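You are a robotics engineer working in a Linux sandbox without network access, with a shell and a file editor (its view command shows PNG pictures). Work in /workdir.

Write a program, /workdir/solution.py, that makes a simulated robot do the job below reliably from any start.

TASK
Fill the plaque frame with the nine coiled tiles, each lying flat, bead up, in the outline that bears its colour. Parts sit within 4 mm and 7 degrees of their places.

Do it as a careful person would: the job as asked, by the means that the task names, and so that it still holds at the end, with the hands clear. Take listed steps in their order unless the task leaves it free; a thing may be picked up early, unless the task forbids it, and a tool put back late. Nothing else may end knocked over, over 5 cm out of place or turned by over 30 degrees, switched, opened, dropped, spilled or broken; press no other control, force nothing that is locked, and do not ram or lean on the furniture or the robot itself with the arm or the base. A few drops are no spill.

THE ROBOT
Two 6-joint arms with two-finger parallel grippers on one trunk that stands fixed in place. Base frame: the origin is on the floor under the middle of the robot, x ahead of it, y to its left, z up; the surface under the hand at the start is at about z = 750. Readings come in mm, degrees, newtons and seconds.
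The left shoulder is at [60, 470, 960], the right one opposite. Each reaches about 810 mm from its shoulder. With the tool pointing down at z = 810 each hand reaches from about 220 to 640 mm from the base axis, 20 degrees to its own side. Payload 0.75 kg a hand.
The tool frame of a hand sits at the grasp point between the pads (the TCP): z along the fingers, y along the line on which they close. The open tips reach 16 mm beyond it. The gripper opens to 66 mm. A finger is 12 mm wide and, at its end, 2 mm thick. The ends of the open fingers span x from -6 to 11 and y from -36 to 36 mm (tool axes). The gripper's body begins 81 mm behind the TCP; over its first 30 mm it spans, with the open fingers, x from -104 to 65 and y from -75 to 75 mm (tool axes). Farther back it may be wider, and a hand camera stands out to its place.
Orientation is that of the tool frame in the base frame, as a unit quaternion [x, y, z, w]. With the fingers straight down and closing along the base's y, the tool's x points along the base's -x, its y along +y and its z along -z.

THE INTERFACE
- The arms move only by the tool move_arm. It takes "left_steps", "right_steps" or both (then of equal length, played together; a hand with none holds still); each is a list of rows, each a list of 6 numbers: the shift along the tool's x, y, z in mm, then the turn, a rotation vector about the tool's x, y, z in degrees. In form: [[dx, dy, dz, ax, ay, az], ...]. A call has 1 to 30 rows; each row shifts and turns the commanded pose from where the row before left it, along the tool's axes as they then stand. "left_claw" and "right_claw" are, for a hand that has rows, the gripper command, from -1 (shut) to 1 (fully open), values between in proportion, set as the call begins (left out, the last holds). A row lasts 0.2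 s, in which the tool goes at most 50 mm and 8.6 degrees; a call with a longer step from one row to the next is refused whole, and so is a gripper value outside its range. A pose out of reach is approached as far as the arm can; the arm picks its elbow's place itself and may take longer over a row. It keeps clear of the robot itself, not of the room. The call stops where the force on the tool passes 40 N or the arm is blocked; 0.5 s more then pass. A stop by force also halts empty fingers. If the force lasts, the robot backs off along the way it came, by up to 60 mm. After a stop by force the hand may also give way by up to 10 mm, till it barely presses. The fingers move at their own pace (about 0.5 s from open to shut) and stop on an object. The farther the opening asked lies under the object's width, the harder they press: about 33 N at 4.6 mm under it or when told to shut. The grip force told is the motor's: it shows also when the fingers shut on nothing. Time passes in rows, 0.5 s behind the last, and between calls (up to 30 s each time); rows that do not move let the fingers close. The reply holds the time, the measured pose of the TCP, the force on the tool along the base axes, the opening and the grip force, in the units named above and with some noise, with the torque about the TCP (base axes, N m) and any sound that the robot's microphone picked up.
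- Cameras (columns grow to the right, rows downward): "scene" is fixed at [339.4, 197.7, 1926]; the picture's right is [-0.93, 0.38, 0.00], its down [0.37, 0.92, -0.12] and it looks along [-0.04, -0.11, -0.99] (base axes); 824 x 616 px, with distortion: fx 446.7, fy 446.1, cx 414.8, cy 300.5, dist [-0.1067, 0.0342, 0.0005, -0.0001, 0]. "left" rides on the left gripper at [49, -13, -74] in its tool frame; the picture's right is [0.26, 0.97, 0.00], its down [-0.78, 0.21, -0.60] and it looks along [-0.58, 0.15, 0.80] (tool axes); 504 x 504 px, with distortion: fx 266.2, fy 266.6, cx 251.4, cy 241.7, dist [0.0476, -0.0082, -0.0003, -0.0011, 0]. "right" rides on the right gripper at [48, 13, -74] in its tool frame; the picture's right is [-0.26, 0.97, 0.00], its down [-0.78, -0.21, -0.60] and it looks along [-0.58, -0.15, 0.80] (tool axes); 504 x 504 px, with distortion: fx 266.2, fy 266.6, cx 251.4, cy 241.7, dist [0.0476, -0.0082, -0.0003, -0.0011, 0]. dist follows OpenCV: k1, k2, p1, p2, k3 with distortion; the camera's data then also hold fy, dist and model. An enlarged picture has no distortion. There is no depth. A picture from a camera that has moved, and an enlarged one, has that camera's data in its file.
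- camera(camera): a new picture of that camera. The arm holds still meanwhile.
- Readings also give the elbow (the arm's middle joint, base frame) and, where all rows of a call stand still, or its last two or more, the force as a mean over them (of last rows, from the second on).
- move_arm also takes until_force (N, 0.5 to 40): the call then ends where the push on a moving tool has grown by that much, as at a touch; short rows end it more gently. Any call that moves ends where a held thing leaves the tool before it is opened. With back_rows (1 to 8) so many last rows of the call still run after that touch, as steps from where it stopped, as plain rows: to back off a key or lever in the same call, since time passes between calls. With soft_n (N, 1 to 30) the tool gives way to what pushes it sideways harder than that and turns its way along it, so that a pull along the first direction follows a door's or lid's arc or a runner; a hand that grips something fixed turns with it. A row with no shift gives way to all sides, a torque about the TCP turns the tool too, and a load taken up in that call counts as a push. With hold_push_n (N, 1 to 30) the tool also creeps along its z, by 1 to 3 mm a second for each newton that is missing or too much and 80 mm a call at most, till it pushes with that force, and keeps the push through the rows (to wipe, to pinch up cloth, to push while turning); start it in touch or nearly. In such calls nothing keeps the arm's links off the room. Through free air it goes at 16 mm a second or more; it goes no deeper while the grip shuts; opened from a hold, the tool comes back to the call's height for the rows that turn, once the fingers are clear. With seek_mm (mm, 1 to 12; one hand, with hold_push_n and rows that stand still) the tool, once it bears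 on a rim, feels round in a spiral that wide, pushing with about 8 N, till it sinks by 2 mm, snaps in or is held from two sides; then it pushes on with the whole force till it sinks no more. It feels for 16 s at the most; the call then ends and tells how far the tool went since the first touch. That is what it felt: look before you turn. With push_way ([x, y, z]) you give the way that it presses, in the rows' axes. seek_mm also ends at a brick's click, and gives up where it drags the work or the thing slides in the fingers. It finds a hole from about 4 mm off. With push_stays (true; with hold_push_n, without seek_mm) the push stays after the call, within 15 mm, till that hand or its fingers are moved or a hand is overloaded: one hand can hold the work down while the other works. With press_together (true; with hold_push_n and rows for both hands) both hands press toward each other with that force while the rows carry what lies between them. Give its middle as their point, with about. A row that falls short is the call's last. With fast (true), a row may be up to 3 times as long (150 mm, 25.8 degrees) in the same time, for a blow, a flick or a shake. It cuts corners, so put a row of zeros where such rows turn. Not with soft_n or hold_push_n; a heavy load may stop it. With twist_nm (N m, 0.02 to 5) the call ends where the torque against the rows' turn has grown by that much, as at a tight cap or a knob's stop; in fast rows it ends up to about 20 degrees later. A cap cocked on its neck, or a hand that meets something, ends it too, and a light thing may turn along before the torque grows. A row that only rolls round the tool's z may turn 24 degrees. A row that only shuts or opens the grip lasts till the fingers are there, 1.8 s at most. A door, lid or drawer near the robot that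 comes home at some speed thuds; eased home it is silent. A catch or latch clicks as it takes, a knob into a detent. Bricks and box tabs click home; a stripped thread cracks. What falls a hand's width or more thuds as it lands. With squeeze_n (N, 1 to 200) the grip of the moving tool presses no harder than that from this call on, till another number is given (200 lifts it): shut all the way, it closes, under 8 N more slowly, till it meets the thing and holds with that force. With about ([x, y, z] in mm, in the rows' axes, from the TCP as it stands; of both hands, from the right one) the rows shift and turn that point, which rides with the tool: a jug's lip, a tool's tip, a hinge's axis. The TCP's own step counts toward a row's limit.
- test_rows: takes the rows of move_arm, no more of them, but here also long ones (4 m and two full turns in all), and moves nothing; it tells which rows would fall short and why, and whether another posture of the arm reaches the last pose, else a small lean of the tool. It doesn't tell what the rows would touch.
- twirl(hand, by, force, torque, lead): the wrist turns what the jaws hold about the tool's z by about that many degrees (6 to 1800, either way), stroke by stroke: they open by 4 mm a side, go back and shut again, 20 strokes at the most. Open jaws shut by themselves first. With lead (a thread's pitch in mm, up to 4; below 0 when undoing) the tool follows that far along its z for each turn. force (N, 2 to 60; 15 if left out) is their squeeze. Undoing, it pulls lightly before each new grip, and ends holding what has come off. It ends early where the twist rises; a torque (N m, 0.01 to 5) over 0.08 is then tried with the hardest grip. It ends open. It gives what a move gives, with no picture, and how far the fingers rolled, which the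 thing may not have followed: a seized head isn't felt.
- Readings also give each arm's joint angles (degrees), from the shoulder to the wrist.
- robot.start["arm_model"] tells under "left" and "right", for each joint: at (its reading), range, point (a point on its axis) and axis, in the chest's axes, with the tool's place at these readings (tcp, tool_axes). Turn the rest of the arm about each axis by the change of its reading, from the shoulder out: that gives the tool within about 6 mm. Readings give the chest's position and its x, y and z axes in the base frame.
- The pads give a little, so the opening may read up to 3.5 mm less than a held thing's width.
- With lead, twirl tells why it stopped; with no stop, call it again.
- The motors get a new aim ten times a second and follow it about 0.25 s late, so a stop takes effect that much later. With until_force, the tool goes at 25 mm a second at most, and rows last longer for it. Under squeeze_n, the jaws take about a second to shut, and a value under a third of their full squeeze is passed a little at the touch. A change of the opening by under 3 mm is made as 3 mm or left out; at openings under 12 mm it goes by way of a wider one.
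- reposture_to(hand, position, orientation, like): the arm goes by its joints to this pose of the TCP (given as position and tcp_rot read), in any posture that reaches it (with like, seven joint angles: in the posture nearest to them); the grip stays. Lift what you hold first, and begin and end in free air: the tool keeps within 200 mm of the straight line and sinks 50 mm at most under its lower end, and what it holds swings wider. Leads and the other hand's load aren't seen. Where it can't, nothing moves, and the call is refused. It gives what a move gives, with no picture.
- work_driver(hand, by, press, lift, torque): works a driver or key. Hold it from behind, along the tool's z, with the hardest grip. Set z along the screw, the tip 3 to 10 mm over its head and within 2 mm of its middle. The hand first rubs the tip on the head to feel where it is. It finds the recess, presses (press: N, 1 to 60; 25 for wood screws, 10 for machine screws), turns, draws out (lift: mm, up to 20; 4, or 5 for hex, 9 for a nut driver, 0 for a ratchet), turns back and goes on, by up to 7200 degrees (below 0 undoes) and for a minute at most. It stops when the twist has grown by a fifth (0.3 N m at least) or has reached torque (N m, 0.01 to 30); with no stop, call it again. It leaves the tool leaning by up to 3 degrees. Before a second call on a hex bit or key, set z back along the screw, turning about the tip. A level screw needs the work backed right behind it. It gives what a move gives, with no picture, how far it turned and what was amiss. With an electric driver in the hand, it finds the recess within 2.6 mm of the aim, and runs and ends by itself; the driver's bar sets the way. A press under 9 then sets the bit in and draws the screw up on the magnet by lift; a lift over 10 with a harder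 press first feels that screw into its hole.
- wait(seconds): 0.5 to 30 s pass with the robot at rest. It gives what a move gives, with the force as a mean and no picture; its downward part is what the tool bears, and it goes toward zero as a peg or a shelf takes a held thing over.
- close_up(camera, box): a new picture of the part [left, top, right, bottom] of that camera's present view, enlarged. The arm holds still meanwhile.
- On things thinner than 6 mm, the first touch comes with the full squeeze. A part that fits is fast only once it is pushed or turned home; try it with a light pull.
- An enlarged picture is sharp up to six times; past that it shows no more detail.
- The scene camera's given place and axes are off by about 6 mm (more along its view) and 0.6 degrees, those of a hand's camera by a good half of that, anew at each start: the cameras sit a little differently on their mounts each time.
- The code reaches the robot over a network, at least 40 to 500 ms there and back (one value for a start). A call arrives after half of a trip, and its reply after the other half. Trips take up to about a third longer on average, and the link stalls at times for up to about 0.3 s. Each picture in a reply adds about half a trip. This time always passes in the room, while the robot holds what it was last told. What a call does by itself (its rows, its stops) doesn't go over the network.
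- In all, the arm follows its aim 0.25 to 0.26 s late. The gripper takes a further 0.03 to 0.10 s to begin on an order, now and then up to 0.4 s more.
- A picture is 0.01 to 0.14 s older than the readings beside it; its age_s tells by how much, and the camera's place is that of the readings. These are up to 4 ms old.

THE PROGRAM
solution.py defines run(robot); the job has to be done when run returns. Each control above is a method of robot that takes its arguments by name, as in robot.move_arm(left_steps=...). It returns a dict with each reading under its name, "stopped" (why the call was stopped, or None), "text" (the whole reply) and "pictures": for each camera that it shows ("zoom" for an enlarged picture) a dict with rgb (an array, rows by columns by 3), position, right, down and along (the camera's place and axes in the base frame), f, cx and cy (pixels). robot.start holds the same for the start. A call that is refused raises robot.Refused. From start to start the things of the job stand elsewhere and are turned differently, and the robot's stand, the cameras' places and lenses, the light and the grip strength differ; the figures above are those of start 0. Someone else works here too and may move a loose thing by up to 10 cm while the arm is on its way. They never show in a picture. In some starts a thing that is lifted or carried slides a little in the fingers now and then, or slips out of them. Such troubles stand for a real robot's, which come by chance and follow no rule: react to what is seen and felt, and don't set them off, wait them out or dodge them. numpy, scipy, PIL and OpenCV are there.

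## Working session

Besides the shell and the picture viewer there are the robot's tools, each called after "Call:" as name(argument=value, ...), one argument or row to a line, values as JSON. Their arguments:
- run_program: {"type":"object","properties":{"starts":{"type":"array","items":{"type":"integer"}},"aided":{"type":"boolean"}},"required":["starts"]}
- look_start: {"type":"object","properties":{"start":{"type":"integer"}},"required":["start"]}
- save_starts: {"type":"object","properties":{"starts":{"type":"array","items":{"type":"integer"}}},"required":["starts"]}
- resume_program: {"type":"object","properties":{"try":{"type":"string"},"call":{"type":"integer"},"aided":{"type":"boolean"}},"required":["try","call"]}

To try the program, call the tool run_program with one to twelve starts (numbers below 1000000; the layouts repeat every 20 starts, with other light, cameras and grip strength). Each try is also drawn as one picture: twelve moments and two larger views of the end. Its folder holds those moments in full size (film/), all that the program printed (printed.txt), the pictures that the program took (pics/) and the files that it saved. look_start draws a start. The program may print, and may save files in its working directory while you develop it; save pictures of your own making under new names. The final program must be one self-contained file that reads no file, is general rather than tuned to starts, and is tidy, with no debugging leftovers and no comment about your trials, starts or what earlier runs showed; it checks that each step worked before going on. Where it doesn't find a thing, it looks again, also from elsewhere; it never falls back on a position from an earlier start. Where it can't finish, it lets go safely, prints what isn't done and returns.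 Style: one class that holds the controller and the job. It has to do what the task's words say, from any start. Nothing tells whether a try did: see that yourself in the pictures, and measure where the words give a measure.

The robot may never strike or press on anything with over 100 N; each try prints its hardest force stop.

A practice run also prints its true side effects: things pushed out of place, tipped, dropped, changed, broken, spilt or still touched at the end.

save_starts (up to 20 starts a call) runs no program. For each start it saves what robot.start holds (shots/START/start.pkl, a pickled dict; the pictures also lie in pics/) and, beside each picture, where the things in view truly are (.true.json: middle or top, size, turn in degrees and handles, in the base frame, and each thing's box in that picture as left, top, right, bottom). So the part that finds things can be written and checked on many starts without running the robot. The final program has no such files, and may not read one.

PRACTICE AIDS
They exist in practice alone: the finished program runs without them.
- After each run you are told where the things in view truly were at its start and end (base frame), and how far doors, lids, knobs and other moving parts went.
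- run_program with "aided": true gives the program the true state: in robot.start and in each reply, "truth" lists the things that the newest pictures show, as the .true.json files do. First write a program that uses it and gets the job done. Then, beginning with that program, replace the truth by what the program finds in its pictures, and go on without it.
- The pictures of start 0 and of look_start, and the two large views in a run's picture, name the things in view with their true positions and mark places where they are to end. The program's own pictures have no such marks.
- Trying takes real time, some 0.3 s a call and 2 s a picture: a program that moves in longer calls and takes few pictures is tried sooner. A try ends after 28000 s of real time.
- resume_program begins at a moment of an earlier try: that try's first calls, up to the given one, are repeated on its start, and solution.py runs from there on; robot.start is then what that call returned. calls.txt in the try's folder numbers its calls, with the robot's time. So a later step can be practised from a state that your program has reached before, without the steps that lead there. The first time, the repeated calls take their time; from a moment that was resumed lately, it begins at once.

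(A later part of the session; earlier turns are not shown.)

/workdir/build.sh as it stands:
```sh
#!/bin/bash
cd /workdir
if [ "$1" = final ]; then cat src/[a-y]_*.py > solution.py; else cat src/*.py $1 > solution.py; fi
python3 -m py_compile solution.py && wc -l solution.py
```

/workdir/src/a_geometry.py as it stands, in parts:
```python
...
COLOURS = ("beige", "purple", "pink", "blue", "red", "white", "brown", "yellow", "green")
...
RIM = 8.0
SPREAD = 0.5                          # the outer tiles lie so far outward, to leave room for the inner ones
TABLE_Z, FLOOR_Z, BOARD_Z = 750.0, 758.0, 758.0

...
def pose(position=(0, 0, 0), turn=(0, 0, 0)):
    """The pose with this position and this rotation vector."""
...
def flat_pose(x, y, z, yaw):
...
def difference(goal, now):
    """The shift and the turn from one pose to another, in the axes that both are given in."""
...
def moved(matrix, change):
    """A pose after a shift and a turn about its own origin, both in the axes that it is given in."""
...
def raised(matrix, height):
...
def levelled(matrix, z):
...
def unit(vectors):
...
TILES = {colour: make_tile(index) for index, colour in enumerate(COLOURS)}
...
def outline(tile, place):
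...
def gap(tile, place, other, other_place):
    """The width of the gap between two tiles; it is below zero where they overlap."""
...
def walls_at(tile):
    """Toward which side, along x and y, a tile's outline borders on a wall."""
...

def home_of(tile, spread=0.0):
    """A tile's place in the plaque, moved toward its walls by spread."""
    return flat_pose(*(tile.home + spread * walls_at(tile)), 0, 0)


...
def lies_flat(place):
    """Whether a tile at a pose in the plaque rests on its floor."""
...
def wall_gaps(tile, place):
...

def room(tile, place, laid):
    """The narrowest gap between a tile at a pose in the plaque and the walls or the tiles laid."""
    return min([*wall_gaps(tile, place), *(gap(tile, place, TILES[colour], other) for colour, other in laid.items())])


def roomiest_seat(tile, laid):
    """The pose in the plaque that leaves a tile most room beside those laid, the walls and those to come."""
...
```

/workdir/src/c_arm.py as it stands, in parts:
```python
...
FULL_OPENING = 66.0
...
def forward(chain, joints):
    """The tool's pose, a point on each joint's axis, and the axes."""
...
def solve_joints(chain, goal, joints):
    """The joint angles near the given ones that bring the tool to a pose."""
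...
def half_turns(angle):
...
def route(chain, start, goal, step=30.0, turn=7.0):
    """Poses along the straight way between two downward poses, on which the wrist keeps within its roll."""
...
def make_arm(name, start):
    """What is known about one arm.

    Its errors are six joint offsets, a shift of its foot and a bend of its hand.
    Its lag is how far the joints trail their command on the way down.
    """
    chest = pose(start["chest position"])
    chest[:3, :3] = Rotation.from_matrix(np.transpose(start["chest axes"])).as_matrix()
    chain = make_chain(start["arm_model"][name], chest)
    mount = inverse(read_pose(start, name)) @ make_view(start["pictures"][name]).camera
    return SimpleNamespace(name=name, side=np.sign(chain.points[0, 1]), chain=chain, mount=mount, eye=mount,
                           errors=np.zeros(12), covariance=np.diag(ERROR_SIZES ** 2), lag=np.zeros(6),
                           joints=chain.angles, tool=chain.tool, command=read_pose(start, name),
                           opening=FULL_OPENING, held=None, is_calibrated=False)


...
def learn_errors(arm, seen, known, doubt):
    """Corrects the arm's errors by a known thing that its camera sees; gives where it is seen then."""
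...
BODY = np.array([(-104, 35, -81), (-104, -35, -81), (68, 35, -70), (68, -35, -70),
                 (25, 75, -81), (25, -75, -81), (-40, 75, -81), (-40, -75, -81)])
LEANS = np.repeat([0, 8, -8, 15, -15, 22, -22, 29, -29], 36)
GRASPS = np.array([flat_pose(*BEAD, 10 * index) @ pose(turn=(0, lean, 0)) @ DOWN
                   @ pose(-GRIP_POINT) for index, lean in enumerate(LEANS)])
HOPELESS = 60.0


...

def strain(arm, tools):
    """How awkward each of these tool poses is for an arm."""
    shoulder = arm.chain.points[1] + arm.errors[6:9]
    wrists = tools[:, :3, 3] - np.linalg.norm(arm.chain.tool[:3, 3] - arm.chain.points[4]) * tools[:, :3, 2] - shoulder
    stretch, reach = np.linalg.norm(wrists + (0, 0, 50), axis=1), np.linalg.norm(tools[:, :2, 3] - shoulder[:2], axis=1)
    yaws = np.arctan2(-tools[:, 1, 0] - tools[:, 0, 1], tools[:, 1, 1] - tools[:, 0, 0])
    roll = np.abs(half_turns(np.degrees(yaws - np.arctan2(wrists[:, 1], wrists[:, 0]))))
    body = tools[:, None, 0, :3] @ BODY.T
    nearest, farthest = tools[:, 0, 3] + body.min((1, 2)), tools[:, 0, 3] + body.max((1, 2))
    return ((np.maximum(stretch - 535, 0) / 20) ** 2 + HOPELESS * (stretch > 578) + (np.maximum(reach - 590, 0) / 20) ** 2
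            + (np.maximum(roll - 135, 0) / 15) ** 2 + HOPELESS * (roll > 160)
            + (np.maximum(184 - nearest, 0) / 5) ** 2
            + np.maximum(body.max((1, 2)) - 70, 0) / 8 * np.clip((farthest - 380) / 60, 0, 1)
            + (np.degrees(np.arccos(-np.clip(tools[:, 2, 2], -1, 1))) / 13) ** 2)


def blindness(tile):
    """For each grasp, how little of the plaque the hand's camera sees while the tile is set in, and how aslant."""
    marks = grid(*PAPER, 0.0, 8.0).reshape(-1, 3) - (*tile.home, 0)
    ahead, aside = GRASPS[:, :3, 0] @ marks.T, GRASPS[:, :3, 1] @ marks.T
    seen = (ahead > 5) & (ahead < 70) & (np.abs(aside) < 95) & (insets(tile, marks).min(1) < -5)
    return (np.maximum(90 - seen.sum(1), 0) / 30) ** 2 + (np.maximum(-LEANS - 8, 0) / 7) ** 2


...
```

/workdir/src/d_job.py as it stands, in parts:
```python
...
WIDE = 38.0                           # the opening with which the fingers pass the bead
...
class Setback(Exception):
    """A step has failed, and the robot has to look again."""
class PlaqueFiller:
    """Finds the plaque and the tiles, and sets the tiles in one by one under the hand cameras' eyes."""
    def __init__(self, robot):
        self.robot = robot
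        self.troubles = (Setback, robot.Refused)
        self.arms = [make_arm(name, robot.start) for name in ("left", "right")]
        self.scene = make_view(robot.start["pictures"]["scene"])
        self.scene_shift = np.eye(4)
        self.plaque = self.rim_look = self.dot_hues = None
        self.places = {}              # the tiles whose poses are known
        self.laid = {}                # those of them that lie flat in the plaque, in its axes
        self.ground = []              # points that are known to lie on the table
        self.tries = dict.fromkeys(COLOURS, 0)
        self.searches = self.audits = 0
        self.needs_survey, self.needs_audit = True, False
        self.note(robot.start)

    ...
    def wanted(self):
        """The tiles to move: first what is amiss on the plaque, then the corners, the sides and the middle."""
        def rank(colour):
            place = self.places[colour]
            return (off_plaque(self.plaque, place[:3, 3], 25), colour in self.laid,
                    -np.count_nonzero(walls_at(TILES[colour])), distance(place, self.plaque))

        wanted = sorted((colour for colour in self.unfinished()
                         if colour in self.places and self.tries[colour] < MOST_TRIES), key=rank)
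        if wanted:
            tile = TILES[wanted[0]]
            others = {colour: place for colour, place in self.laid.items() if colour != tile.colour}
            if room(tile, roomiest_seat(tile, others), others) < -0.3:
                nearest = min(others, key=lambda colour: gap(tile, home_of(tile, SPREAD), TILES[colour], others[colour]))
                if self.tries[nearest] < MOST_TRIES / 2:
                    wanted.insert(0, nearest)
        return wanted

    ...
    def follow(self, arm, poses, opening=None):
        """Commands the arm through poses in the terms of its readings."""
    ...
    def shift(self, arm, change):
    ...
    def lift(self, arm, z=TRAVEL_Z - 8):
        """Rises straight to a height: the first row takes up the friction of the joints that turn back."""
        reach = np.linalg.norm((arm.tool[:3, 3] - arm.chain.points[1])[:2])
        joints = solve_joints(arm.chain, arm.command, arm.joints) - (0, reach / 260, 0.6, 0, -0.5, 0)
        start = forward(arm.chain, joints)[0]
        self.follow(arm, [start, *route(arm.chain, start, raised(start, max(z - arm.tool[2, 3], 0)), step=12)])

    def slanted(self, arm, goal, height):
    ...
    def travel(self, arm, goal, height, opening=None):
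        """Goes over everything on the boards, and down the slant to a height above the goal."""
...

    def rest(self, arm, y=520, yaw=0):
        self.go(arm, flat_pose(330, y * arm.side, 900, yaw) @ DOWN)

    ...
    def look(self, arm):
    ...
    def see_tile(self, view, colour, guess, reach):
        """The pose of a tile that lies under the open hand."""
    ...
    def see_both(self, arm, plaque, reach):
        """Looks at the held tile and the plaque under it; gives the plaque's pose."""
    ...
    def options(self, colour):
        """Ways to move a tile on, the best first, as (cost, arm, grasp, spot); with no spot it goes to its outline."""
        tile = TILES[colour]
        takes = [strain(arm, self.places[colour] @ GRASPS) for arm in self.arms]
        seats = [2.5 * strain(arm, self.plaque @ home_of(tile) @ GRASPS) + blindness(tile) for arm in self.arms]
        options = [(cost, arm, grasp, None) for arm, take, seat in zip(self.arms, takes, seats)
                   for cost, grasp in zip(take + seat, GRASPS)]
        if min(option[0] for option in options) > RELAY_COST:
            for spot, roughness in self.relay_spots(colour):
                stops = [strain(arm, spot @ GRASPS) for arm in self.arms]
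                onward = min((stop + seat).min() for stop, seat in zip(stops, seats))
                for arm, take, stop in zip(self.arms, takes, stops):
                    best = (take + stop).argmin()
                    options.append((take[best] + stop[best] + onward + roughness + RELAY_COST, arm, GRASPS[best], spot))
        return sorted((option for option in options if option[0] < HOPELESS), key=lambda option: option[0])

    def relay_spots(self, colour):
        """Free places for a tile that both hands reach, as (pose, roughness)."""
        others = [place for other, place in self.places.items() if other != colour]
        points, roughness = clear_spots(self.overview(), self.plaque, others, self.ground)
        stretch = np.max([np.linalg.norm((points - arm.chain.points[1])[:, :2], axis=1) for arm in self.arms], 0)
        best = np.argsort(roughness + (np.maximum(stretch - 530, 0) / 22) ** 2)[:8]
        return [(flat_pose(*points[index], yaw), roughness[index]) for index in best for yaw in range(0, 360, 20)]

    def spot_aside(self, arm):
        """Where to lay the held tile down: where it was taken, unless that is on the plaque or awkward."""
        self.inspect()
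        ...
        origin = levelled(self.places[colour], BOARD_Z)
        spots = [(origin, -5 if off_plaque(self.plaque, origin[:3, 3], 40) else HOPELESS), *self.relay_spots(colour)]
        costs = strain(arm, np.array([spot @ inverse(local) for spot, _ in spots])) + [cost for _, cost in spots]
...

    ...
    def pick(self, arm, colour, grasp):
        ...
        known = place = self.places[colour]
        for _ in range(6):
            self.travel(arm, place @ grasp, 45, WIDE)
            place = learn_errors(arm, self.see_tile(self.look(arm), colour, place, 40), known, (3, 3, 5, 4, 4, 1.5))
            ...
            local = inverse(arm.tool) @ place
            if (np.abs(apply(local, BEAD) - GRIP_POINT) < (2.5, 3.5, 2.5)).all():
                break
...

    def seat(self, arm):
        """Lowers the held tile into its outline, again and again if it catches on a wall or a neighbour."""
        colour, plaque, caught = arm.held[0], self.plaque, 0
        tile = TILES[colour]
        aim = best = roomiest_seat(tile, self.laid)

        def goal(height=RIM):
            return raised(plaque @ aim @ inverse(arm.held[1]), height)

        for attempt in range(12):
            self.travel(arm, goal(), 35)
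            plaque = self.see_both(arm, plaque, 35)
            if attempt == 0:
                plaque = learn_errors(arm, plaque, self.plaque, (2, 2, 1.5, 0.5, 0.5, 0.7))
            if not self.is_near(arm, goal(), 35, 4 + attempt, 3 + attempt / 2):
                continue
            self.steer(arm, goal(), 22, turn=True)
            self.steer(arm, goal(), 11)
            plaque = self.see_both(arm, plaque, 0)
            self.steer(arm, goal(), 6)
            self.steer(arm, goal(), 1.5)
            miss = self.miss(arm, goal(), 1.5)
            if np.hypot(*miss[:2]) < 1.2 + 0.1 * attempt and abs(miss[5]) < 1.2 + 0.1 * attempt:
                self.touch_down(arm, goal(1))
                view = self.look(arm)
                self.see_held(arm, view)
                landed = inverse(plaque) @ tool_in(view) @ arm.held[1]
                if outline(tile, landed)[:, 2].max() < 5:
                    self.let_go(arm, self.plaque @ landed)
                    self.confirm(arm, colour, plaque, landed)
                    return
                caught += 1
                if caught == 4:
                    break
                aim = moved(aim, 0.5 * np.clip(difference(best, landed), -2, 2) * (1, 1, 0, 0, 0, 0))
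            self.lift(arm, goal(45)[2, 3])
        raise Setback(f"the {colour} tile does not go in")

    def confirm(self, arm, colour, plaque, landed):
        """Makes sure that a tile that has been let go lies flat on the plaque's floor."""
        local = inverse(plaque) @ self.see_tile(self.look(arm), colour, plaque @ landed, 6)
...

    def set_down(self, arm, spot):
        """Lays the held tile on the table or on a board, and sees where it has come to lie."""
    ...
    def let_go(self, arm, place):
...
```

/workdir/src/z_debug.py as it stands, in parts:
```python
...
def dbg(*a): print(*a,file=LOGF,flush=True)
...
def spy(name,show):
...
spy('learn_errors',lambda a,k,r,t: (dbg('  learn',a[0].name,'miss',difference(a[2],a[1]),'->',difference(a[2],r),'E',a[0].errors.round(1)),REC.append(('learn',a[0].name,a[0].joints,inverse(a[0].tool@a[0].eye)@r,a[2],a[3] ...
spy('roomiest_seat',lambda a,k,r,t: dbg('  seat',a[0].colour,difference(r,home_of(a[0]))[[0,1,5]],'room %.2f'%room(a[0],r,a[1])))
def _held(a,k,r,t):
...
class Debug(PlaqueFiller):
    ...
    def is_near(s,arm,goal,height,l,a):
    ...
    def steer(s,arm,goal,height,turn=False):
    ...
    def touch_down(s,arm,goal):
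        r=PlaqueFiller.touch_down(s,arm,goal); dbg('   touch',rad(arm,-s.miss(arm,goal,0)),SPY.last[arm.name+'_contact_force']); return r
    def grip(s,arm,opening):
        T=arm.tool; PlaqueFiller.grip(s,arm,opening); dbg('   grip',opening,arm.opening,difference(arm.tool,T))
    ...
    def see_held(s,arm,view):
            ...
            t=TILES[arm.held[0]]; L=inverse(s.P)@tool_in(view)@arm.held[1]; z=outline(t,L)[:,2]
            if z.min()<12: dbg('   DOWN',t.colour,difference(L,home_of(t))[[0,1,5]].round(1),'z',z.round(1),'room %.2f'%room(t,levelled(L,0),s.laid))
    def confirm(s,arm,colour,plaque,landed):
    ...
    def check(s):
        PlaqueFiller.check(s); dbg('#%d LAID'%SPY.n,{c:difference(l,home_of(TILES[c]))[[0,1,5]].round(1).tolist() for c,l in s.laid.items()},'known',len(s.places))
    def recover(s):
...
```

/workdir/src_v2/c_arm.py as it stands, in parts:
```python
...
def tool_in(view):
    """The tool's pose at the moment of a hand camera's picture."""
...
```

```bash
cd /workdir && cp -r src src_v3 && python3 - <<'E'
import re
def sub(f,a,b):
    s=open(f).read(); assert s.count(a)==1,(f,a,s.count(a)); open(f,'w').write(s.replace(a,b))
g='src/a_geometry.py'
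sub(g,"SPREAD = 0.5                          # the outer tiles lie so far outward, to leave room for the inner ones\n","CLEARANCE = 2.6                       # the gap that a tile is given on its way in, where there is room\n")
sub(g,'''def home_of(tile, spread=0.0):
    """A tile's place in the plaque, moved toward its walls by spread."""
    return flat_pose(*(tile.home + spread * walls_at(tile)), 0, 0)
''','''def home_of(tile):
    return flat_pose(*tile.home, 0, 0)
''')
s=open(g).read(); s=s[:s.index('def room(')]+'''def gaps_around(tile, place, laid):
    """The gaps between a tile at a pose in the plaque and the walls and the tiles laid."""
    return np.array([*wall_gaps(tile, place), *(gap(tile, place, TILES[name], other) for name, other in laid.items())])


def roomiest_entry(tile, laid):
    """The pose near a tile's outline at which it goes in with most room beside the walls and the tiles laid."""
    def crowding(change):
        gaps = gaps_around(tile, home_of(tile) @ flat_pose(*change[:2], 0, change[2]), laid)
        return 0.5 * np.logaddexp.reduce(-2 * np.r_[gaps, CLEARANCE]) + (0.1, 0.1, 0.2) @ change ** 2

    change = minimize(crowding, np.zeros(3), method="Nelder-Mead",
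                      options={"initial_simplex": 0.6 * np.eye(4, 3), "xatol": 0.03, "fatol": 0.01}).x
    return home_of(tile) @ flat_pose(*change[:2], 0, change[2])

'''; open(g,'w').write(s)
c='src/c_arm.py'
sub(c,"opening=FULL_OPENING, held=None, is_calibrated=False)","wrist=np.linalg.norm(chain.tool[:3, 3] - chain.points[4]),\n                           opening=FULL_OPENING, held=None, is_calibrated=False)")
sub(c,"LEANS = np.repeat([0, 8, -8, 15, -15, 22, -22, 29, -29], 36)","LEANS = np.repeat([0, 8, -8, 15, -15, 22, -22, 29, -29, -36], 36)")
sub(c,"HOPELESS = 60.0\n","")
s=open(c).read(); a=s.index('def strain('); b=s.index('def blindness(')
s=s[:a]+'''def beyond(values, limit, scale):
    return (np.maximum(values - limit, 0) / scale) ** 2


def strain(arm, tools):
    """How awkward each of these tool poses is for an arm; without end where it cannot take them."""
    offsets = tools[:, :3, 3] - arm.chain.points[1] - arm.errors[6:9]
    wrists = offsets - arm.wrist * tools[:, :3, 2]
    stretch, reach = np.linalg.norm(wrists + (0, 0, 50), axis=1), np.linalg.norm(offsets[:, :2], axis=1)
    yaws = np.arctan2(-tools[:, 1, 0] - tools[:, 0, 1], tools[:, 1, 1] - tools[:, 0, 0])
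    roll = np.abs(half_turns(np.degrees(yaws - np.arctan2(wrists[:, 1], wrists[:, 0]))))
    lean = np.degrees(np.arccos(-np.clip(tools[:, 2, 2], -1, 1)))
    ahead, heights = (tools[:, axis, 3:] + tools[:, axis, :3] @ BODY.T for axis in (0, 2))
    overhang = np.maximum(ahead.max(1) - tools[:, 0, 3] - 70, 0) / 8 * np.clip((ahead.max(1) - 380) / 60, 0, 1)
    costs = (beyond(stretch, 535, 20) + beyond(stretch, 570, 3) + beyond(reach, 590, 20) + beyond(roll, 135, 15)
             + beyond(lean, 0, 13) + beyond(-ahead.min(1), -184, 5) + overhang)
    return np.where((stretch < 594) & (roll < 160) & (ahead.min(1) > 145) & (heights.min(1) > 790), costs, np.inf)


'''+s[b:]; open(c,'w').write(s)
sub(c,"return (np.maximum(90 - seen.sum(1), 0) / 30) ** 2 + (np.maximum(-LEANS - 8, 0) / 7) ** 2","return beyond(-seen.sum(1), -90, 30) + beyond(-LEANS, 8, 7)")
d='src/d_job.py'
sub(d,"if option[0] < HOPELESS), key","if option[0] < np.inf), key")
sub(d,"else HOPELESS), *self","else np.inf), *self")
sub(d,"(np.maximum(stretch - 530, 0) / 22) ** 2","beyond(stretch, 530, 22)")
sub(d,'''            if room(tile, roomiest_seat(tile, others), others) < -0.3:
                nearest = min(others, key=lambda colour: gap(tile, home_of(tile, SPREAD), TILES[colour], others[colour]))
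''','''            if gaps_around(tile, roomiest_entry(tile, others), others).min() < 0.3:
                nearest = min(others, key=lambda colour: gap(tile, home_of(tile), TILES[colour], others[colour]))
''')
sub(d,'''        """Rises straight to a height: the first row takes up the friction of the joints that turn back."""''','''        """Rises straight to a height: the first rows take up the friction of the joints that turn back."""''')
sub(d,'''        joints = solve_joints(arm.chain, arm.command, arm.joints) - (0, reach / 260, 0.6, 0, -0.5, 0)
        start = forward(arm.chain, joints)[0]
        self.follow(arm, [start, *route(arm.chain, start, raised(start, max(z - arm.tool[2, 3], 0)), step=12)])
''','''        joints, slack = solve_joints(arm.chain, arm.command, arm.joints), np.array([0, reach / 260, 0.6, 0, -0.5, 0])
        poses = [forward(arm.chain, joints - share * slack)[0] for share in (0.5, 1)]
        self.follow(arm, poses + route(arm.chain, poses[-1], raised(poses[-1], max(z - arm.tool[2, 3], 0)), step=12))
''')
sub(d,'''    def rest(self, arm''','''    def slide(self, arm, frame, way):
        """Moves the hand so far at least along a frame's x and y, by a swing about the wrist that keeps its height."""
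        start = arm.tool[:3, 3]
        for _ in range(4):
            left = way - (arm.tool[:3, 3] - start) @ frame[:3, :2]
            left[left * np.sign(way) < 0.5] = 0
            if left.any():
                turn = np.cross(arm.tool[:3, 2], frame[:3, :2] @ left)
                self.shift(arm, np.r_[np.cross(turn, arm.tool[:3, 2]), np.degrees(turn / arm.wrist)])

    def rest(self, arm''')
sub(d,"        for _ in range(6):\n            self.travel(arm, place @ grasp, 45, WIDE)","        for attempt in range(8):\n            self.travel(arm, place @ grasp, 45, WIDE)")
sub(d,"< (2.5, 3.5, 2.5)).all():","< np.array([2.5, 3.5, 2.5]) * (1 + attempt / 12)).all():")
s=open(d).read(); a=s.index('    def seat('); b=s.index('    def set_down(')
s=s[:a]+'''    def seat(self, arm):
        """Lowers the held tile into its outline and slides it up to its walls, which leaves most room for the next."""
        colour, tile = arm.held[0], TILES[arm.held[0]]
        plaque, goal = self.align(arm, moved(roomiest_entry(tile, self.laid), np.r_[self.dodges[colour], 0, 0, 0, 0]))
        self.touch_down(arm, raised(goal, 1))
        view = self.look(arm)
        self.see_held(arm, view)
        landed = inverse(plaque) @ tool_in(view) @ arm.held[1]
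        if outline(tile, landed)[:, 2].max() < 5:
            way = walls_at(tile) * np.maximum(wall_gaps(tile, landed), 0)
            self.slide(arm, plaque, way + walls_at(tile))
            landed = pose((*way, 0)) @ landed
        self.let_go(arm, self.plaque @ landed)
        self.confirm(arm, colour, plaque, landed)

    def align(self, arm, aim):
        """Brings the held tile just over the rim, above a pose in the plaque; gives the plaque's pose and the tool's goal."""
        def goal(height=RIM):
            return raised(plaque @ aim @ inverse(arm.held[1]), height)

        plaque = self.plaque
        for attempt in range(12):
            self.travel(arm, goal(), 35)
            plaque = self.see_both(arm, plaque, 35)
            if attempt == 0:
                plaque = learn_errors(arm, plaque, self.plaque, (2, 2, 1.5, 0.5, 0.5, 0.7))
            if not self.is_near(arm, goal(), 35, 4 + attempt, 3 + attempt / 2):
                continue
            self.steer(arm, goal(), 22, turn=True)
            self.steer(arm, goal(), 11)
            plaque = self.see_both(arm, plaque, 0)
            self.steer(arm, goal(), 6)
            self.steer(arm, goal(), 1.5)
            miss = self.miss(arm, goal(), 1.5)
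            if max(np.hypot(*miss[:2]), abs(miss[5])) < 1.2 + 0.1 * attempt:
                return plaque, goal(0)
            self.lift(arm, goal(45)[2, 3])
        raise Setback(f"the {arm.held[0]} tile does not come over its outline")

    def confirm(self, arm, colour, plaque, landed):
        """Makes sure that a tile lies flat on the plaque's floor; if not, it is next aimed away from its high side."""
        local = inverse(plaque) @ self.see_tile(self.look(arm), colour, plaque @ landed, 8)
        self.places[colour] = self.plaque @ local
        if not lies_flat(local):
            self.dodges[colour] = 0.5 * self.dodges[colour] + unit(local[:2, 2])
            raise Setback(f"the {colour} tile does not lie flat")
        self.laid[colour] = levelled(local, 0)
        self.rest(arm)

'''+s[b:]; open(d,'w').write(s)
sub(d,"        self.searches = self.audits = 0\n","        self.dodges = dict.fromkeys(COLOURS, np.zeros(2))\n        self.searches = self.audits = 0\n")
z='src/z_debug.py'
sub(z,"spy('roomiest_seat',","spy('roomiest_entry',")
sub(z,"'room %.2f'%room(a[0],r,a[1])","'room %.2f'%gaps_around(a[0],r,a[1]).min()")
sub(z,"room(t,levelled(L,0),s.laid)","gaps_around(t,levelled(L,0),s.laid).min()")
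sub(z,"    def grip(s,arm","    def slide(s,arm,frame,way):\n        T=arm.tool; n=SPY.n; PlaqueFiller.slide(s,arm,frame,way); dbg('   slide',way,'got',difference(arm.tool,T)[:3]@frame[:3,:3],SPY.n-n,SPY.last[arm.name+'_contact_force'])\n    def grip(s,arm")
sub(z,"        PlaqueFiller.check(s); dbg(","        P=s.plaque; PlaqueFiller.check(s)\n        if P is not None: dbg('   PLQ',difference(inverse(P)@s.plaque,np.eye(4))[[0,1,5]].round(1))\n        dbg(")
E
cat > t41.py <<'E'
from lib import *
laid={}
for c in ['beige','pink','brown','green','purple','blue','white','yellow','red']:
    t=TILES[c]; e=roomiest_entry(t,laid); print(c,difference(e,home_of(t))[[0,1,5]],gaps_around(t,e,laid).min().round(2))
    laid[c]=pose((*walls_at(t)*wall_gaps(t,e),0))@e
E
python3 t41.py; sed -i 's/HOPELESS/60/' t36.py; python3 t36.py 0 20; ./build.sh
```

```text
beige [ 1.49 -1.5   0.  ] 2.74
pink [-1.48 -1.51  0.  ] 2.73
brown [1.48 1.51 0.  ] 2.73
green [-1.54  1.47 -0.  ] 2.71
purple [ 0.08 -1.7  -0.  ] 2.95
blue [ 1.11 -0.56 -0.  ] 2.31
white [-0.83  0.18 -0.  ] 1.98
yellow [ 0.09  0.36 -0.  ] 1.6
red [-0.01  0.09 -0.  ] 2.22
0 [351  87] gr:l be:l12/467 pi:l br:l bl:r19(272,-64):l pu:r19(256,-64):l wh:r ye:r13/604 re:l
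1 [435  90] gr:l be:l pi:l18/612 br:l bl:r25(344,-64):l8/489 pu:r26(344,-64):l9/562 wh:r21/617 ye:r24(344,-64):l7/504 re:l
2 [329 164] gr:l be:l pi:l br:l pu:l11/437 wh:r17(264,-16):l ye:r17(264,-16):l bl:r17(296,0):l re:l5/410
3 [360 174] gr:l pi:l be:l br:l pu:l5/451 bl:r7(288,8):l wh:r6(288,8):l ye:r7(288,8):l re:l
4 [330 193] gr:l be:l19/384 pi:l br:l pu:l bl:r9(344,0):l ye:r9(344,0):l wh:r10(344,0):l re:l9/391
5 [423 145] be:l gr:l pi:l6/560 br:l bl:r22(328,8):l pu:r18(328,0):l ye:r18(328,8):l wh:r18(328,8):l re:l
6 [404 165] be:l pi:l gr:l br:l pu:r13(360,-8):l bl:r15(360,-8):l ye:r12(360,-8):l wh:r12(360,-8):l re:l
7 [325  35] gr:l be:l pi:l9/588 br:l pu:r20/586 bl:r24/622 ye:r wh:r re:l
8 [383 128] be:l gr:l pi:l br:l pu:l bl:r18(288,-24):l wh:r17(288,-24):l ye:r17(288,-24):l re:l
9 [458 203] gr:l be:l5/497 pi:l5/553 br:l pu:l8/514 bl:r51(376,16):l ye:r21(376,0):l wh:r22(376,16):l re:l
10 [335 190] gr:l be:l7/386 pi:l br:l bl:l6/352 pu:l wh:r9(344,0):l ye:r9(344,0):l re:l
11 [345 170] gr:l be:l pi:l br:l pu:l14/446 bl:r17(280,8):l wh:r17(264,16):l ye:r17(304,0):l re:l
12 [368 137] gr:l be:l pi:l6/532 br:l bl:r12(328,-48):l pu:r11(328,-48):l ye:r10(328,-48):l wh:r11(328,-48):l re:l
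13 [312 181] gr:l be:l pi:l br:l pu:l bl:l ye:r10(264,-56):l wh:r9(264,-56):l re:l
14 [324 136] gr:l be:l7/404 pi:l br:l bl:r17(256,-24):l pu:r19(264,-24):l ye:r17(256,-24):l wh:r13/603 re:l
15 [314  84] gr:l be:l pi:l br:l bl:r13(256,-72):l wh:r pu:r13(256,-72):l ye:r6/588 re:l
16 [354 234] gr:l be:l pi:l6/455 br:l bl:l6/334 pu:l6/406 ye:r17(288,0):l wh:r17(256,16):l re:l
17 [325 164] gr:l be:l8/399 pi:l br:l6/330 bl:l7/364 pu:r8(264,-32):l wh:r7(256,-32):l ye:r11(256,-32):l re:l
18 [378  33] gr:l6/569 be:l pi:l23/617 br:l bl:r37(288,-128):l20/486 pu:r20/617 ye:r wh:r re:l
19 [477 255] gr:l be:l pi:l5/543 br:l bl:l7/439 pu:l ye:r18(416,-24):l8/425 wh:r18(416,-24):l8/497 re:l
1565 solution.py
```

Call:
run_program(
  starts=[9,4,18,1],
  aided=true,
)

```text
start 9: the program crashed; ended at 581 s after 412 calls; force stops 0; side effects: wp red is still touched; picture: runs/020_start9/film.png
truly, at the start (base frame, mm): plaque frame middle [458.0, 203.0, 758.0], turned -93.0 degrees; coiled tile middle [529.0, 648.0, 770.0], turned 52.0 degrees; coiled tile middle [384.0, -164.0, 770.0], turned -52.0 degrees; coiled tile middle [506.0, 399.0, 770.0], turned 34.0 degrees; coiled tile middle [559.0, -16.0, 770.0], turned 24.0 degrees; coiled tile middle [379.0, 571.0, 770.0], turned 102.0 degrees; coiled tile middle [568.0, -177.0, 769.0], turned -121.0 degrees; coiled tile middle [394.0, 451.0, 770.0], turned -162.0 degrees; coiled tile middle [432.0, 5.0, 770.0], turned -96.0 degrees; coiled tile middle [531.0, 500.0, 770.0], turned 100.0 degrees; tile board middle [463.0, -130.0, 754.0], turned -91.0 degrees; black ribbon middle [617.0, 201.0, 751.0], its own corners [[597.0, 411.0, 751.0], [597.0, -2.0, 751.0], [667.0, -77.0, 751.0], [638.0, 502.0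, 751.0]], 100% lying open; bare cardboard frame middle [680.0, 175.0, 752.0], turned -95.0 degrees; bare cardboard frame middle [685.0, 45.0, 752.0], turned -82.0 degrees
truly, at the end (base frame, mm): plaque frame middle [459.0, 203.0, 758.0], turned -94.0 degrees; coiled tile middle [422.0, 265.0, 770.0], turned -94.0 degrees; coiled tile middle [416.0, 206.0, 771.0], turned -94.0 degrees; coiled tile middle [413.0, 148.0, 770.0], turned -95.0 degrees; coiled tile middle [463.0, 261.0, 771.0], turned -94.0 degrees; coiled tile middle [458.0, 204.0, 771.0], turned -94.0 degrees; coiled tile middle [456.0, 143.0, 771.0], turned -94.0 degrees; coiled tile middle [507.0, 257.0, 770.0], turned -94.0 degrees; coiled tile middle [503.0, 199.0, 771.0], turned -94.0 degrees; coiled tile middle [498.0, 141.0, 770.0], turned -94.0 degrees; black ribbon middle [617.0, 201.0, 751.0], its own corners [[597.0, 411.0, 751.0], [597.0, -2.0, 751.0], [667.0, -77.0, 751.0], [638.0, 502.0, 751.0]], 100% lying open; bare cardboard frame middle [680.0, 175.0, 752.0], turned -95.0 degrees; cardboard base panel middle [685.0, 350.0, 752.0], turned -87.0 degrees; bare cardboard frame middle [685.0, 45.0, 752.0], turned -82.0 degrees; tile board middle [479.0, 500.0, 754.0], turned -84.0 degrees; tile board middle [464.0, -126.0, 754.0], turned -92.0 degrees
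truly, parts that move: sewing desk top drawer slides from 0 (shut) to 340 (open) mm: 0 at the start, 0 to 0 on the way, 0 at the end; loaded glue stick slides from -28 (shut) to 72 (open) mm: 0 at the start, 0 to 0 on the way, 0 at the end; glue gun trigger turns from 0 (shut) to 20 (open) degrees: -0 at the start, -0 to -0 on the way, -0 at the end
Traceback (most recent call last):
  File "solution.py", line 1562, in run
    try: MAIN(job)
         ~~~~^^^^^
  File "solution.py", line 1565, in MAIN
    def MAIN(job): job.run()
                   ~~~~~~~^^
  File "solution.py", line 897, in run
    if not self.advance():
           ~~~~~~~~~~~~^^
  File "solution.py", line 921, in advance
    self.bring(wanted[0])
    ~~~~~~~~~~^^^^^^^^^^^
  File "solution.py", line 1379, in bring
    self.seat(arm)
    ~~~~~~~~~^^^^^
  File "solution.py", line 1421, in seat
    self.slide(arm, plaque, way + walls_at(tile))
    ~~~~~~~~~~^^^^^^^^^^^^^^^^^^^^^^^^^^^^^^^^^^^
  File "solution.py", line 1539, in slide
    T=arm.tool; n=SPY.n; PlaqueFiller.slide(s,arm,frame,way); dbg('   slide',way,'got',difference(arm.tool,T)[:3]@frame[:3,:3],SPY.n-n,SPY.last[arm.name+'_contact_force'])
                                                                                                                                       ~~~~~~~~^^^^^^^^^^^^^^^^^^^^^^^^^^^
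KeyError: 'left_contact_force'

start 4: the program crashed; ended at 605 s after 415 calls; force stops 0; side effects: wp red is still touched; picture: runs/020_start4/film.png
truly, at the start (base frame, mm): plaque frame middle [330.0, 193.0, 758.0], turned -86.0 degrees; coiled tile middle [328.0, 658.0, 770.0], turned 102.0 degrees; coiled tile middle [291.0, -238.0, 770.0], turned 92.0 degrees; coiled tile middle [362.0, 407.0, 770.0], turned -99.0 degrees; coiled tile middle [394.0, -60.0, 770.0], turned -64.0 degrees; coiled tile middle [242.0, 521.0, 770.0], turned -84.0 degrees; coiled tile middle [403.0, -264.0, 770.0], turned 177.0 degrees; coiled tile middle [224.0, 406.0, 770.0], turned -76.0 degrees; coiled tile middle [269.0, 17.0, 770.0], turned -149.0 degrees; coiled tile middle [394.0, 543.0, 770.0], turned 150.0 degrees; tile board middle [329.0, -109.0, 754.0], turned -93.0 degrees; fully wound handle middle [535.0, -205.0, 754.0], turned -22.0 degrees; black ribbon middle [467.0, 201.0, 751.0], its own corners [[447.0, 411.0, 751.0], [447.0, -2.0, 751.0], [517.0, -77.0, 751.0], [488.0, 502.0, 751.0]], 100% lying open; bare cardboard frame middle [530.0, 175.0, 752.0], turned -95.0 degrees; loose twine end middle [523.0, -391.0, 752.0]; bare cardboard frame middle [535.0, 45.0, 752.0], turned -82.0 degrees
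truly, at the end (base frame, mm): plaque frame middle [330.0, 192.0, 758.0], turned -86.0 degrees; coiled tile middle [285.0, 248.0, 770.0], turned -86.0 degrees; coiled tile middle [288.0, 191.0, 770.0], turned -85.0 degrees; coiled tile middle [291.0, 130.0, 771.0], turned -86.0 degrees; coiled tile middle [327.0, 252.0, 771.0], turned -86.0 degrees; coiled tile middle [331.0, 192.0, 771.0], turned -86.0 degrees; coiled tile middle [333.0, 132.0, 771.0], turned -86.0 degrees; coiled tile middle [370.0, 252.0, 770.0], turned -86.0 degrees; coiled tile middle [374.0, 196.0, 770.0], turned -86.0 degrees; coiled tile middle [377.0, 136.0, 770.0], turned -86.0 degrees; black ribbon middle [467.0, 201.0, 751.0], its own corners [[447.0, 411.0, 751.0], [447.0, -2.0, 751.0], [517.0, -77.0, 751.0], [488.0, 502.0, 751.0]], 100% lying open; bare cardboard frame middle [530.0, 175.0, 752.0], turned -95.0 degrees; bare cardboard frame middle [535.0, 45.0, 752.0], turned -82.0 degrees; cardboard base panel middle [535.0, 350.0, 752.0], turned -87.0 degrees; loose twine end middle [523.0, -391.0, 752.0]; tile board middle [331.0, -111.0, 754.0], turned -93.0 degrees
truly, parts that move: sewing desk lid turns from 0 (shut) to 100 (open) degrees: -0 at the start, -0 to -0 on the way, -0 at the end; loaded glue stick slides from -28 (shut) to 72 (open) mm: 0 at the start, 0 to 0 on the way, 0 at the end; glue gun trigger turns from 0 (shut) to 20 (open) degrees: -0 at the start, -0 to -0 on the way, -0 at the end; wire stand turns from 105 (shut) to 0 (open) degrees: 0 at the start, 0 to 0 on the way, 0 at the end
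Traceback (most recent call last):
  File "solution.py", line 1562, in run
    try: MAIN(job)
         ~~~~^^^^^
  File "solution.py", line 1565, in MAIN
    def MAIN(job): job.run()
                   ~~~~~~~^^
  File "solution.py", line 897, in run
    if not self.advance():
           ~~~~~~~~~~~~^^
  File "solution.py", line 921, in advance
    self.bring(wanted[0])
    ~~~~~~~~~~^^^^^^^^^^^
  File "solution.py", line 1379, in bring
    self.seat(arm)
    ~~~~~~~~~^^^^^
  File "solution.py", line 1421, in seat
    self.slide(arm, plaque, way + walls_at(tile))
    ~~~~~~~~~~^^^^^^^^^^^^^^^^^^^^^^^^^^^^^^^^^^^
  File "solution.py", line 1539, in slide
    T=arm.tool; n=SPY.n; PlaqueFiller.slide(s,arm,frame,way); dbg('   slide',way,'got',difference(arm.tool,T)[:3]@frame[:3,:3],SPY.n-n,SPY.last[arm.name+'_contact_force'])
                                                                                                                                       ~~~~~~~~^^^^^^^^^^^^^^^^^^^^^^^^^^^
KeyError: 'left_contact_force'

start 18: the program crashed; ended at 550 s after 364 calls; force stops 0; side effects: wp red is still touched; picture: runs/020_start18/film.png
truly, at the start (base frame, mm): plaque frame middle [378.0, 33.0, 758.0], turned -86.0 degrees; coiled tile middle [461.0, 505.0, 772.0], turned 179.0 degrees; coiled tile middle [361.0, -400.0, 770.0], turned 73.0 degrees; coiled tile middle [438.0, 242.0, 770.0], turned -179.0 degrees; coiled tile middle [339.0, -146.0, 770.0], turned 9.0 degrees; coiled tile middle [311.0, 485.0, 770.0], turned 117.0 degrees; coiled tile middle [455.0, -424.0, 770.0], turned -15.0 degrees; coiled tile middle [296.0, 258.0, 770.0], turned -131.0 degrees; coiled tile middle [285.0, -257.0, 769.0], turned 162.0 degrees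; coiled tile middle [416.0, 346.0, 770.0], turned 93.0 degrees; flat glue brush middle [545.0, 570.0, 755.0], turned -92.0 degrees; flat paint brush middle [600.0, 580.0, 755.0], turned -86.0 degrees; bare cardboard vase middle [615.0, 420.0, 825.0], turned -90.0 degrees; tile board middle [384.0, -292.0, 754.0], turned -93.0 degrees; tile board middle [364.0, 353.0, 754.0], turned -91.0 degrees; red paint pot middle [700.0, 530.0, 773.0], turned -90.0 degrees
truly, at the end (base frame, mm): plaque frame middle [378.0, 36.0, 758.0], turned -86.0 degrees; coiled tile middle [332.0, 93.0, 770.0], turned -86.0 degrees; coiled tile middle [336.0, 34.0, 770.0], turned -87.0 degrees; coiled tile middle [340.0, -26.0, 770.0], turned -86.0 degrees; coiled tile middle [372.0, 96.0, 770.0], turned -86.0 degrees; coiled tile middle [378.0, 35.0, 771.0], turned -87.0 degrees; coiled tile middle [383.0, -23.0, 770.0], turned -86.0 degrees; coiled tile middle [418.0, 96.0, 770.0], turned -86.0 degrees; coiled tile middle [421.0, 41.0, 770.0], turned -86.0 degrees; coiled tile middle [425.0, -19.0, 770.0], turned -86.0 degrees; black ribbon middle [517.0, 52.0, 751.0], its own corners [[497.0, 262.0, 751.0], [497.0, -152.0, 751.0], [567.0, -227.0, 751.0], [538.0, 352.0, 751.0]], 100% lying open; bare cardboard frame middle [580.0, 25.0, 752.0], turned -95.0 degrees; bare cardboard frame middle [585.0, -105.0, 752.0], turned -82.0 degrees; cardboard base panel middle [585.0, 200.0, 752.0], turned -87.0 degrees; loose twine end middle [573.0, -540.0, 752.0]; tile board middle [385.0, -292.0, 754.0], turned -93.0 degrees
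truly, parts that move: loaded glue stick slides from -28 (shut) to 72 (open) mm: 0 at the start, 0 to 0 on the way, 0 at the end; glue gun trigger turns from 0 (shut) to 20 (open) degrees: -0 at the start, -0 to -0 on the way, -0 at the end; wire stand turns from 105 (shut) to 0 (open) degrees: 0 at the start, 0 to 0 on the way, 0 at the end
Setback: the blue tile is not where it was.
Traceback (most recent call last):
  File "solution.py", line 1562, in run
    try: MAIN(job)
         ~~~~^^^^^
  File "solution.py", line 1565, in MAIN
    def MAIN(job): job.run()
                   ~~~~~~~^^
  File "solution.py", line 897, in run
    if not self.advance():
           ~~~~~~~~~~~~^^
  File "solution.py", line 921, in advance
    self.bring(wanted[0])
    ~~~~~~~~~~^^^^^^^^^^^
  File "solution.py", line 1379, in bring
    self.seat(arm)
    ~~~~~~~~~^^^^^
  File "solution.py", line 1421, in seat
    self.slide(arm, plaque, way + walls_at(tile))
    ~~~~~~~~~~^^^^^^^^^^^^^^^^^^^^^^^^^^^^^^^^^^^
  File "solution.py", line 1539, in slide
    T=arm.tool; n=SPY.n; PlaqueFiller.slide(s,arm,frame,way); dbg('   slide',way,'got',difference(arm.tool,T)[:3]@frame[:3,:3],SPY.n-n,SPY.last[arm.name+'_contact_force'])
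                                                                                                                                       ~~~~~~~~^^^^^^^^^^^^^^^^^^^^^^^^^^^
KeyError: 'left_contact_force'

start 1: the program crashed; ended at 576 s after 399 calls; force stops 0; side effects: wp red is still touched; picture: runs/020_start1/film.png
truly, at the start (base frame, mm): plaque frame middle [435.0, 90.0, 758.0], turned -90.0 degrees; coiled tile middle [495.0, 527.0, 770.0], turned -79.0 degrees; coiled tile middle [355.0, -361.0, 770.0], turned 129.0 degrees; coiled tile middle [471.0, 276.0, 770.0], turned -102.0 degrees; coiled tile middle [461.0, -88.0, 770.0], turned 167.0 degrees; coiled tile middle [373.0, 417.0, 770.0], turned 55.0 degrees; coiled tile middle [351.0, -243.0, 770.0], turned -88.0 degrees; coiled tile middle [334.0, 298.0, 770.0], turned 110.0 degrees; coiled tile middle [489.0, -234.0, 770.0], turned -7.0 degrees; coiled tile middle [500.0, 447.0, 770.0], turned -178.0 degrees; tile board middle [417.0, -203.0, 754.0], turned -86.0 degrees; flat glue brush middle [595.0, 620.0, 755.0], turned -92.0 degrees; tile board middle [426.0, 382.0, 754.0], turned -92.0 degrees; flat paint brush middle [650.0, 630.0, 755.0], turned -86.0 degrees; fully wound handle middle [635.0, -305.0, 754.0], turned -22.0 degrees; bare cardboard vase middle [665.0, 470.0, 825.0], turned -90.0 degrees
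truly, at the end (base frame, mm): plaque frame middle [435.0, 88.0, 758.0], turned -89.0 degrees; coiled tile middle [393.0, 147.0, 771.0], turned -90.0 degrees; coiled tile middle [391.0, 90.0, 771.0], turned -89.0 degrees; coiled tile middle [392.0, 28.0, 770.0], turned -89.0 degrees; coiled tile middle [436.0, 145.0, 770.0], turned -87.0 degrees; coiled tile middle [437.0, 85.0, 771.0], turned -88.0 degrees; coiled tile middle [432.0, 28.0, 770.0], turned -89.0 degrees; coiled tile middle [478.0, 144.0, 770.0], turned -89.0 degrees; coiled tile middle [479.0, 86.0, 770.0], turned -89.0 degrees; coiled tile middle [478.0, 30.0, 770.0], turned -89.0 degrees; black ribbon middle [567.0, 102.0, 751.0], its own corners [[547.0, 312.0, 751.0], [547.0, -102.0, 751.0], [617.0, -177.0, 751.0], [588.0, 402.0, 751.0]], 100% lying open; bare cardboard frame middle [630.0, 75.0, 752.0], turned -95.0 degrees; bare cardboard frame middle [635.0, -55.0, 752.0], turned -82.0 degrees; cardboard base panel middle [635.0, 250.0, 752.0], turned -87.0 degrees; tile board middle [418.0, -203.0, 754.0], turned -86.0 degrees; tile board middle [426.0, 382.0, 754.0], turned -92.0 degrees
truly, parts that move: loaded glue stick slides from -28 (shut) to 72 (open) mm: 0 at the start, 0 to 0 on the way, 0 at the end; glue gun trigger turns from 0 (shut) to 20 (open) degrees: -0 at the start, -0 to -0 on the way, -0 at the end; wire stand turns from 105 (shut) to 0 (open) degrees: 0 at the start, 0 to 0 on the way, 0 at the end
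Traceback (most recent call last):
  File "solution.py", line 1562, in run
    try: MAIN(job)
         ~~~~^^^^^
  File "solution.py", line 1565, in MAIN
    def MAIN(job): job.run()
                   ~~~~~~~^^
  File "solution.py", line 897, in run
    if not self.advance():
           ~~~~~~~~~~~~^^
  File "solution.py", line 921, in advance
    self.bring(wanted[0])
    ~~~~~~~~~~^^^^^^^^^^^
  File "solution.py", line 1379, in bring
    self.seat(arm)
    ~~~~~~~~~^^^^^
  File "solution.py", line 1421, in seat
    self.slide(arm, plaque, way + walls_at(tile))
    ~~~~~~~~~~^^^^^^^^^^^^^^^^^^^^^^^^^^^^^^^^^^^
  File "solution.py", line 1539, in slide
    T=arm.tool; n=SPY.n; PlaqueFiller.slide(s,arm,frame,way); dbg('   slide',way,'got',difference(arm.tool,T)[:3]@frame[:3,:3],SPY.n-n,SPY.last[arm.name+'_contact_force'])
                                                                                                                                       ~~~~~~~~^^^^^^^^^^^^^^^^^^^^^^^^^^^
KeyError: 'left_contact_force'
```

```bash
cd /workdir && sed -i "s/SPY.n-n,SPY.last\[arm.name+'_contact_force'\])/SPY.n-n,SPY.last.get(arm.name+'_contact_force'))/" src/z_debug.py && ./build.sh && python3 b2.py 020_start9 020_start4 020_start18 020_start1; for r in 020_start4 020_start1; do grep -E "slide|PLQ" runs/$r/debug.txt | sed 's/  */ /g; s/\[ /[/g; s/,//g' | paste - - ; done
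```

```text
1565 solution.py
===== 020_start9
tips [0.89 -1.66 -0.67] 0.67 tips [-2.26 -0.69 -10.33] 0.51 tips [-2.26 -0.69 -10.33] 0.52 tips [-2.26 -0.69 -10.33] 0.58 
#45 gre l (422,148 0,0) NN. D[-2.9 0.3 -0.1]z1 
#79 bei l (524,260 0,0) . D[1. -2.6 0.3]z0 
#107 pin l (517,139 -8,0) N. D[-2. -2.9 -0.1]z2 
#144 bro l (435,273 0,0) . D[0.5 1.5 0.1]z1 
#182 pur l (518,207 -8,-1) .. D[0. -2.1 -0. ]z2 
#217 blu r (428,-15 -6,-35) RELAY NTTTTTT
#247 blu l (478,267 -15,1) . D[1.3 -2.1 -0.2]z1 TT
#286 yel r (428,-17 1,-8) RELAY TTTT
#313 yel l (426,207 -15,1) . D[-0.1 -1.7 -0.2]z1 
#342 whi r (426,-8 0,-22) RELAY t10 
#364 whi l (464,144 2,-15) . D[-1.2 1. 0. ]z5 
#393 red l (475,204 0,0) . D[-1.1 -1.3 0.5]z1 
#392 LAID {gr [-0.9 -0.5 -1.5] be [-0.5 0.5 -0.2] pi [0.7 0.7 0.1] br [-0.7 -1.4 -0.0] pu [0.4 0.7 -0.1] bl [0.5 -0.5 -0.4] ye [-0.1 -1.3 0.1] wh [1.0 1.0 0.1]} known 9 time 662.
===== 020_start4
tips [0.89 5.3 -1.33] 0.79 tips [2.95 -3.15 -7.33] 0.41 tips [2.95 -3.15 -7.33] 0.50 tips [2.95 -3.35 -7. ] 0.60 
#45 gre l (285,120 0,0) N. D[-1.2 1.3 0. ]z2 
#77 bei l (347,34 -5,-14) RELAY 
#100 bei l (370,247 0,0) . D[2.7 -1.1 -0.2]z1 
#137 pin l (375,120 6,-5) N. D[-3.2 -1.2 0. ]z3 
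#168 bro l (282,246 0,0) . D[1. 2.1 -0.1]z1 
#193 pur l (372,189 0,0) N. D[-1.8 -1.2 0.2]z3 
#223 blu r (294,1 0,0) RELAY N
#248 blu l (323,244 0,0) . D[0.2 -0.6 0.4]z2 
#277 yel r (294,0 0,0) RELAY 
#299 yel l (281,176 0,0) . D[-0.7 0.4 0.9]z6 
#325 whi r (295,-6 0,0) RELAY 
#346 whi l (328,122 0,0) N. D[-1.7 0.5 -0.3]z1 
#376 red l (289,3 -8,3) RELAY 
#397 red l (328,184 0,0) . D[-0.7 0.1 0.1]z2 
#396 LAID {gr [0.7 -1.4 0.1] be [-1.1 0.7 0.1] pi [1.0 0.9 0.1] br [-0.7 -1.3 0.1] pu [-1.3 0.8 0.4] bl [-1.1 -0.1 -0.0] ye [-1.4 -0.3 1.5] wh [0.9 -0.2 0.1]} known 9 time 699.
===== 020_start18
tips [-0.49 0.29 -1. ] 0.76 tips [-2.06 0.2 -0. ] 0.77 
#31 gre l (325,-22 -1,-8) NN. D[-0.9 1. -0.1]z-0 
#66 bei l (413,105 0,0) N. D[2.3 -2.5 -0.1]z1 
#97 pin l (420,-19 -12,-8) . D[-1.5 -0.2 0.3]z1 
#126 bro l (321,99 6,-5) t17 . D[2.1 3.1 -0.4]z2 
#154 blu r (289,-122 0,0) RELAY N
#179 blu l (360,102 6,-14) t8 NN. D[3.5 1.2 2.5]z6  SB: the blue tile is not where it was
#215 blu l (363,104 0,0) .. D[1.9 -1.2 0.1]z0 
#253 pur r (407,44 9,-20) t11 NN. D[0.4 -0.2 0.2]z2 
#288 yel r (323,40 8,-1) N. D[-0.6 1. -0.1]z9 
#316 whi r (369,-16 -2,-8) . D[-0.2 2.3 -0.6]z2 
#343 red l (371,43 0,0) N. D[1.2 -0. -0.3]z1 
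#342 LAID {gr [0.4 0.4 -0.7] be [-0.3 1.1 0.0] pi [0.9 1.0 0.2] br [-1.1 -1.1 0.1] bl [-1.1 -1.1 0.0] pu [-1.9 0.1 -0.1] ye [0.0 0.6 -0.8] wh [1.0 1.7 0.1]} known 9 time 660.
===== 020_start1
tips [-2.95 1.38 0. ] 0.79 tips [2.95 -0.29 -2.67] 0.60 
#31 gre l (397,19 -8,0) NN. D[-2.1 1.8 0.1]z1 
#64 bei l (489,139 0,0) N.. D[1.6 -1.5 0.1]z1 
#103 pin l (487,16 -17,-14) .. D[-0.4 -0.9 -0.1]z2 
#139 bro l (398,138 5,-6) . D[1.4 2.5 0.1]z1 
#167 blu r (356,-81 1,-8) RELAY N
#194 blu l (438,139 0,-15) N. D[2.3 2.5 1.1]z6 
#231 pur r (358,-80 0,0) RELAY 
#255 pur l (487,79 -13,-8) . D[1.5 -0.3 0.5]z3 
#284 whi r (441,10 22,-4) . D[-2.6 -1.3 0.7]z2 
#313 yel r (374,-96 0,0) RELAY 
#336 yel l (390,75 0,-22) N. D[-0.2 1.4 -0. ]z2 
#368 red l (445,80 0,0) NN.. D[2.6 1.1 0.4]z1 
#367 LAID {gr [0.5 -1.1 -0.1] be [1.1 1.1 0.2] pi [1.2 0.8 0.1] br [-0.6 -0.7 -0.2] bl [1.3 1.5 1.9] pu [2.2 1.2 -0.0] wh [1.1 -2.4 0.1] ye [-1.8 -1.3 0.0]} known 9 time 695.
 slide [3.43 -3.58] got [3.23 -2.82 -0.11] 4 [2.0 1.2 4.7]	 PLQ [0.9 -0.9 -0.1]
 PLQ [-0. 0. -0.]	 slide [-4.93 3.22] got [-4.34 2.51 -0.78] 4 [0.3 -1.8 2.7]
 PLQ [-0.3 0.1 0.1]	 slide [5.43 3.44] got [4.94 4.04 -0.74] 4 [-7.9 9.0 16.5]
 PLQ [2.1 1.6 -0. ]	 slide [-3.22 -4.31] got [-2.74 -4.38 -0.66] 1 [-0.1 -0.5 0.8]
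 PLQ [-1.2 -0.5 0.2]	 slide [-0. 3.33] got [0.24 4.12 -1.08] 3 [-0.3 -0.6 5.2]
 PLQ [0. 0. -0.]	 PLQ [-0. 0. 0.]
 slide [-2.27 0. ] got [-2.59 -0.02 -1.02] 3 [-0.1 -0.1 0.6]	 PLQ [0. -0. 0.]
 PLQ [-0. -0. 0.]	 PLQ [0. -0. -0.]
 PLQ [-0. 0. 0.]	 slide [3.91 -0. ] got [4.09 -1.2 -1.61] 2 [0.3 -0.5 0.3]
 PLQ [0. 0. 0.]	 PLQ [0. 0. -0.]
 slide [4.33 -4.04] got [3.87 -2.85 0.92] 4 [-0.4 4.8 3.2]	 PLQ [1.4 -0.6 0.1]
 slide [-3.76 3.69] got [-0.84 2.13 -0.08] 4 [-4.7 1.7 6.4]	 PLQ [0. -0. 0.]
 slide [2.58 3.1 ] got [4.33 3.55 0.11] 4 [1.1 0.1 3.7]	 PLQ [1.7 2. 0.5]
 slide [-3.61 -4.73] got [-3.43 -4.39 -0.61] 3 [1.6 -1.4 3.9]	 PLQ [-1. -1. 0.2]
 PLQ [0. 0. 0.]	 PLQ [0. 0. -0.]
 PLQ [0. 0. -0.]	 slide [-0. 2.38] got [0.7 1.96 -1.03] 4 [-1.9 2.6 8.4]
 PLQ [0.1 0. -0. ]	 slide [4.46 -0. ] got [2.3 -0.63 -1.01] 4 [4.0 8.1 5.0]
 PLQ [0. 0. 0.]	 PLQ [0. -0. -0.]
 slide [0. -3.65] got [-1.22 -2.34 -0.38] 4 [2.1 1.8 4.4]	 PLQ [-0.2 -0.5 -0. ]
```

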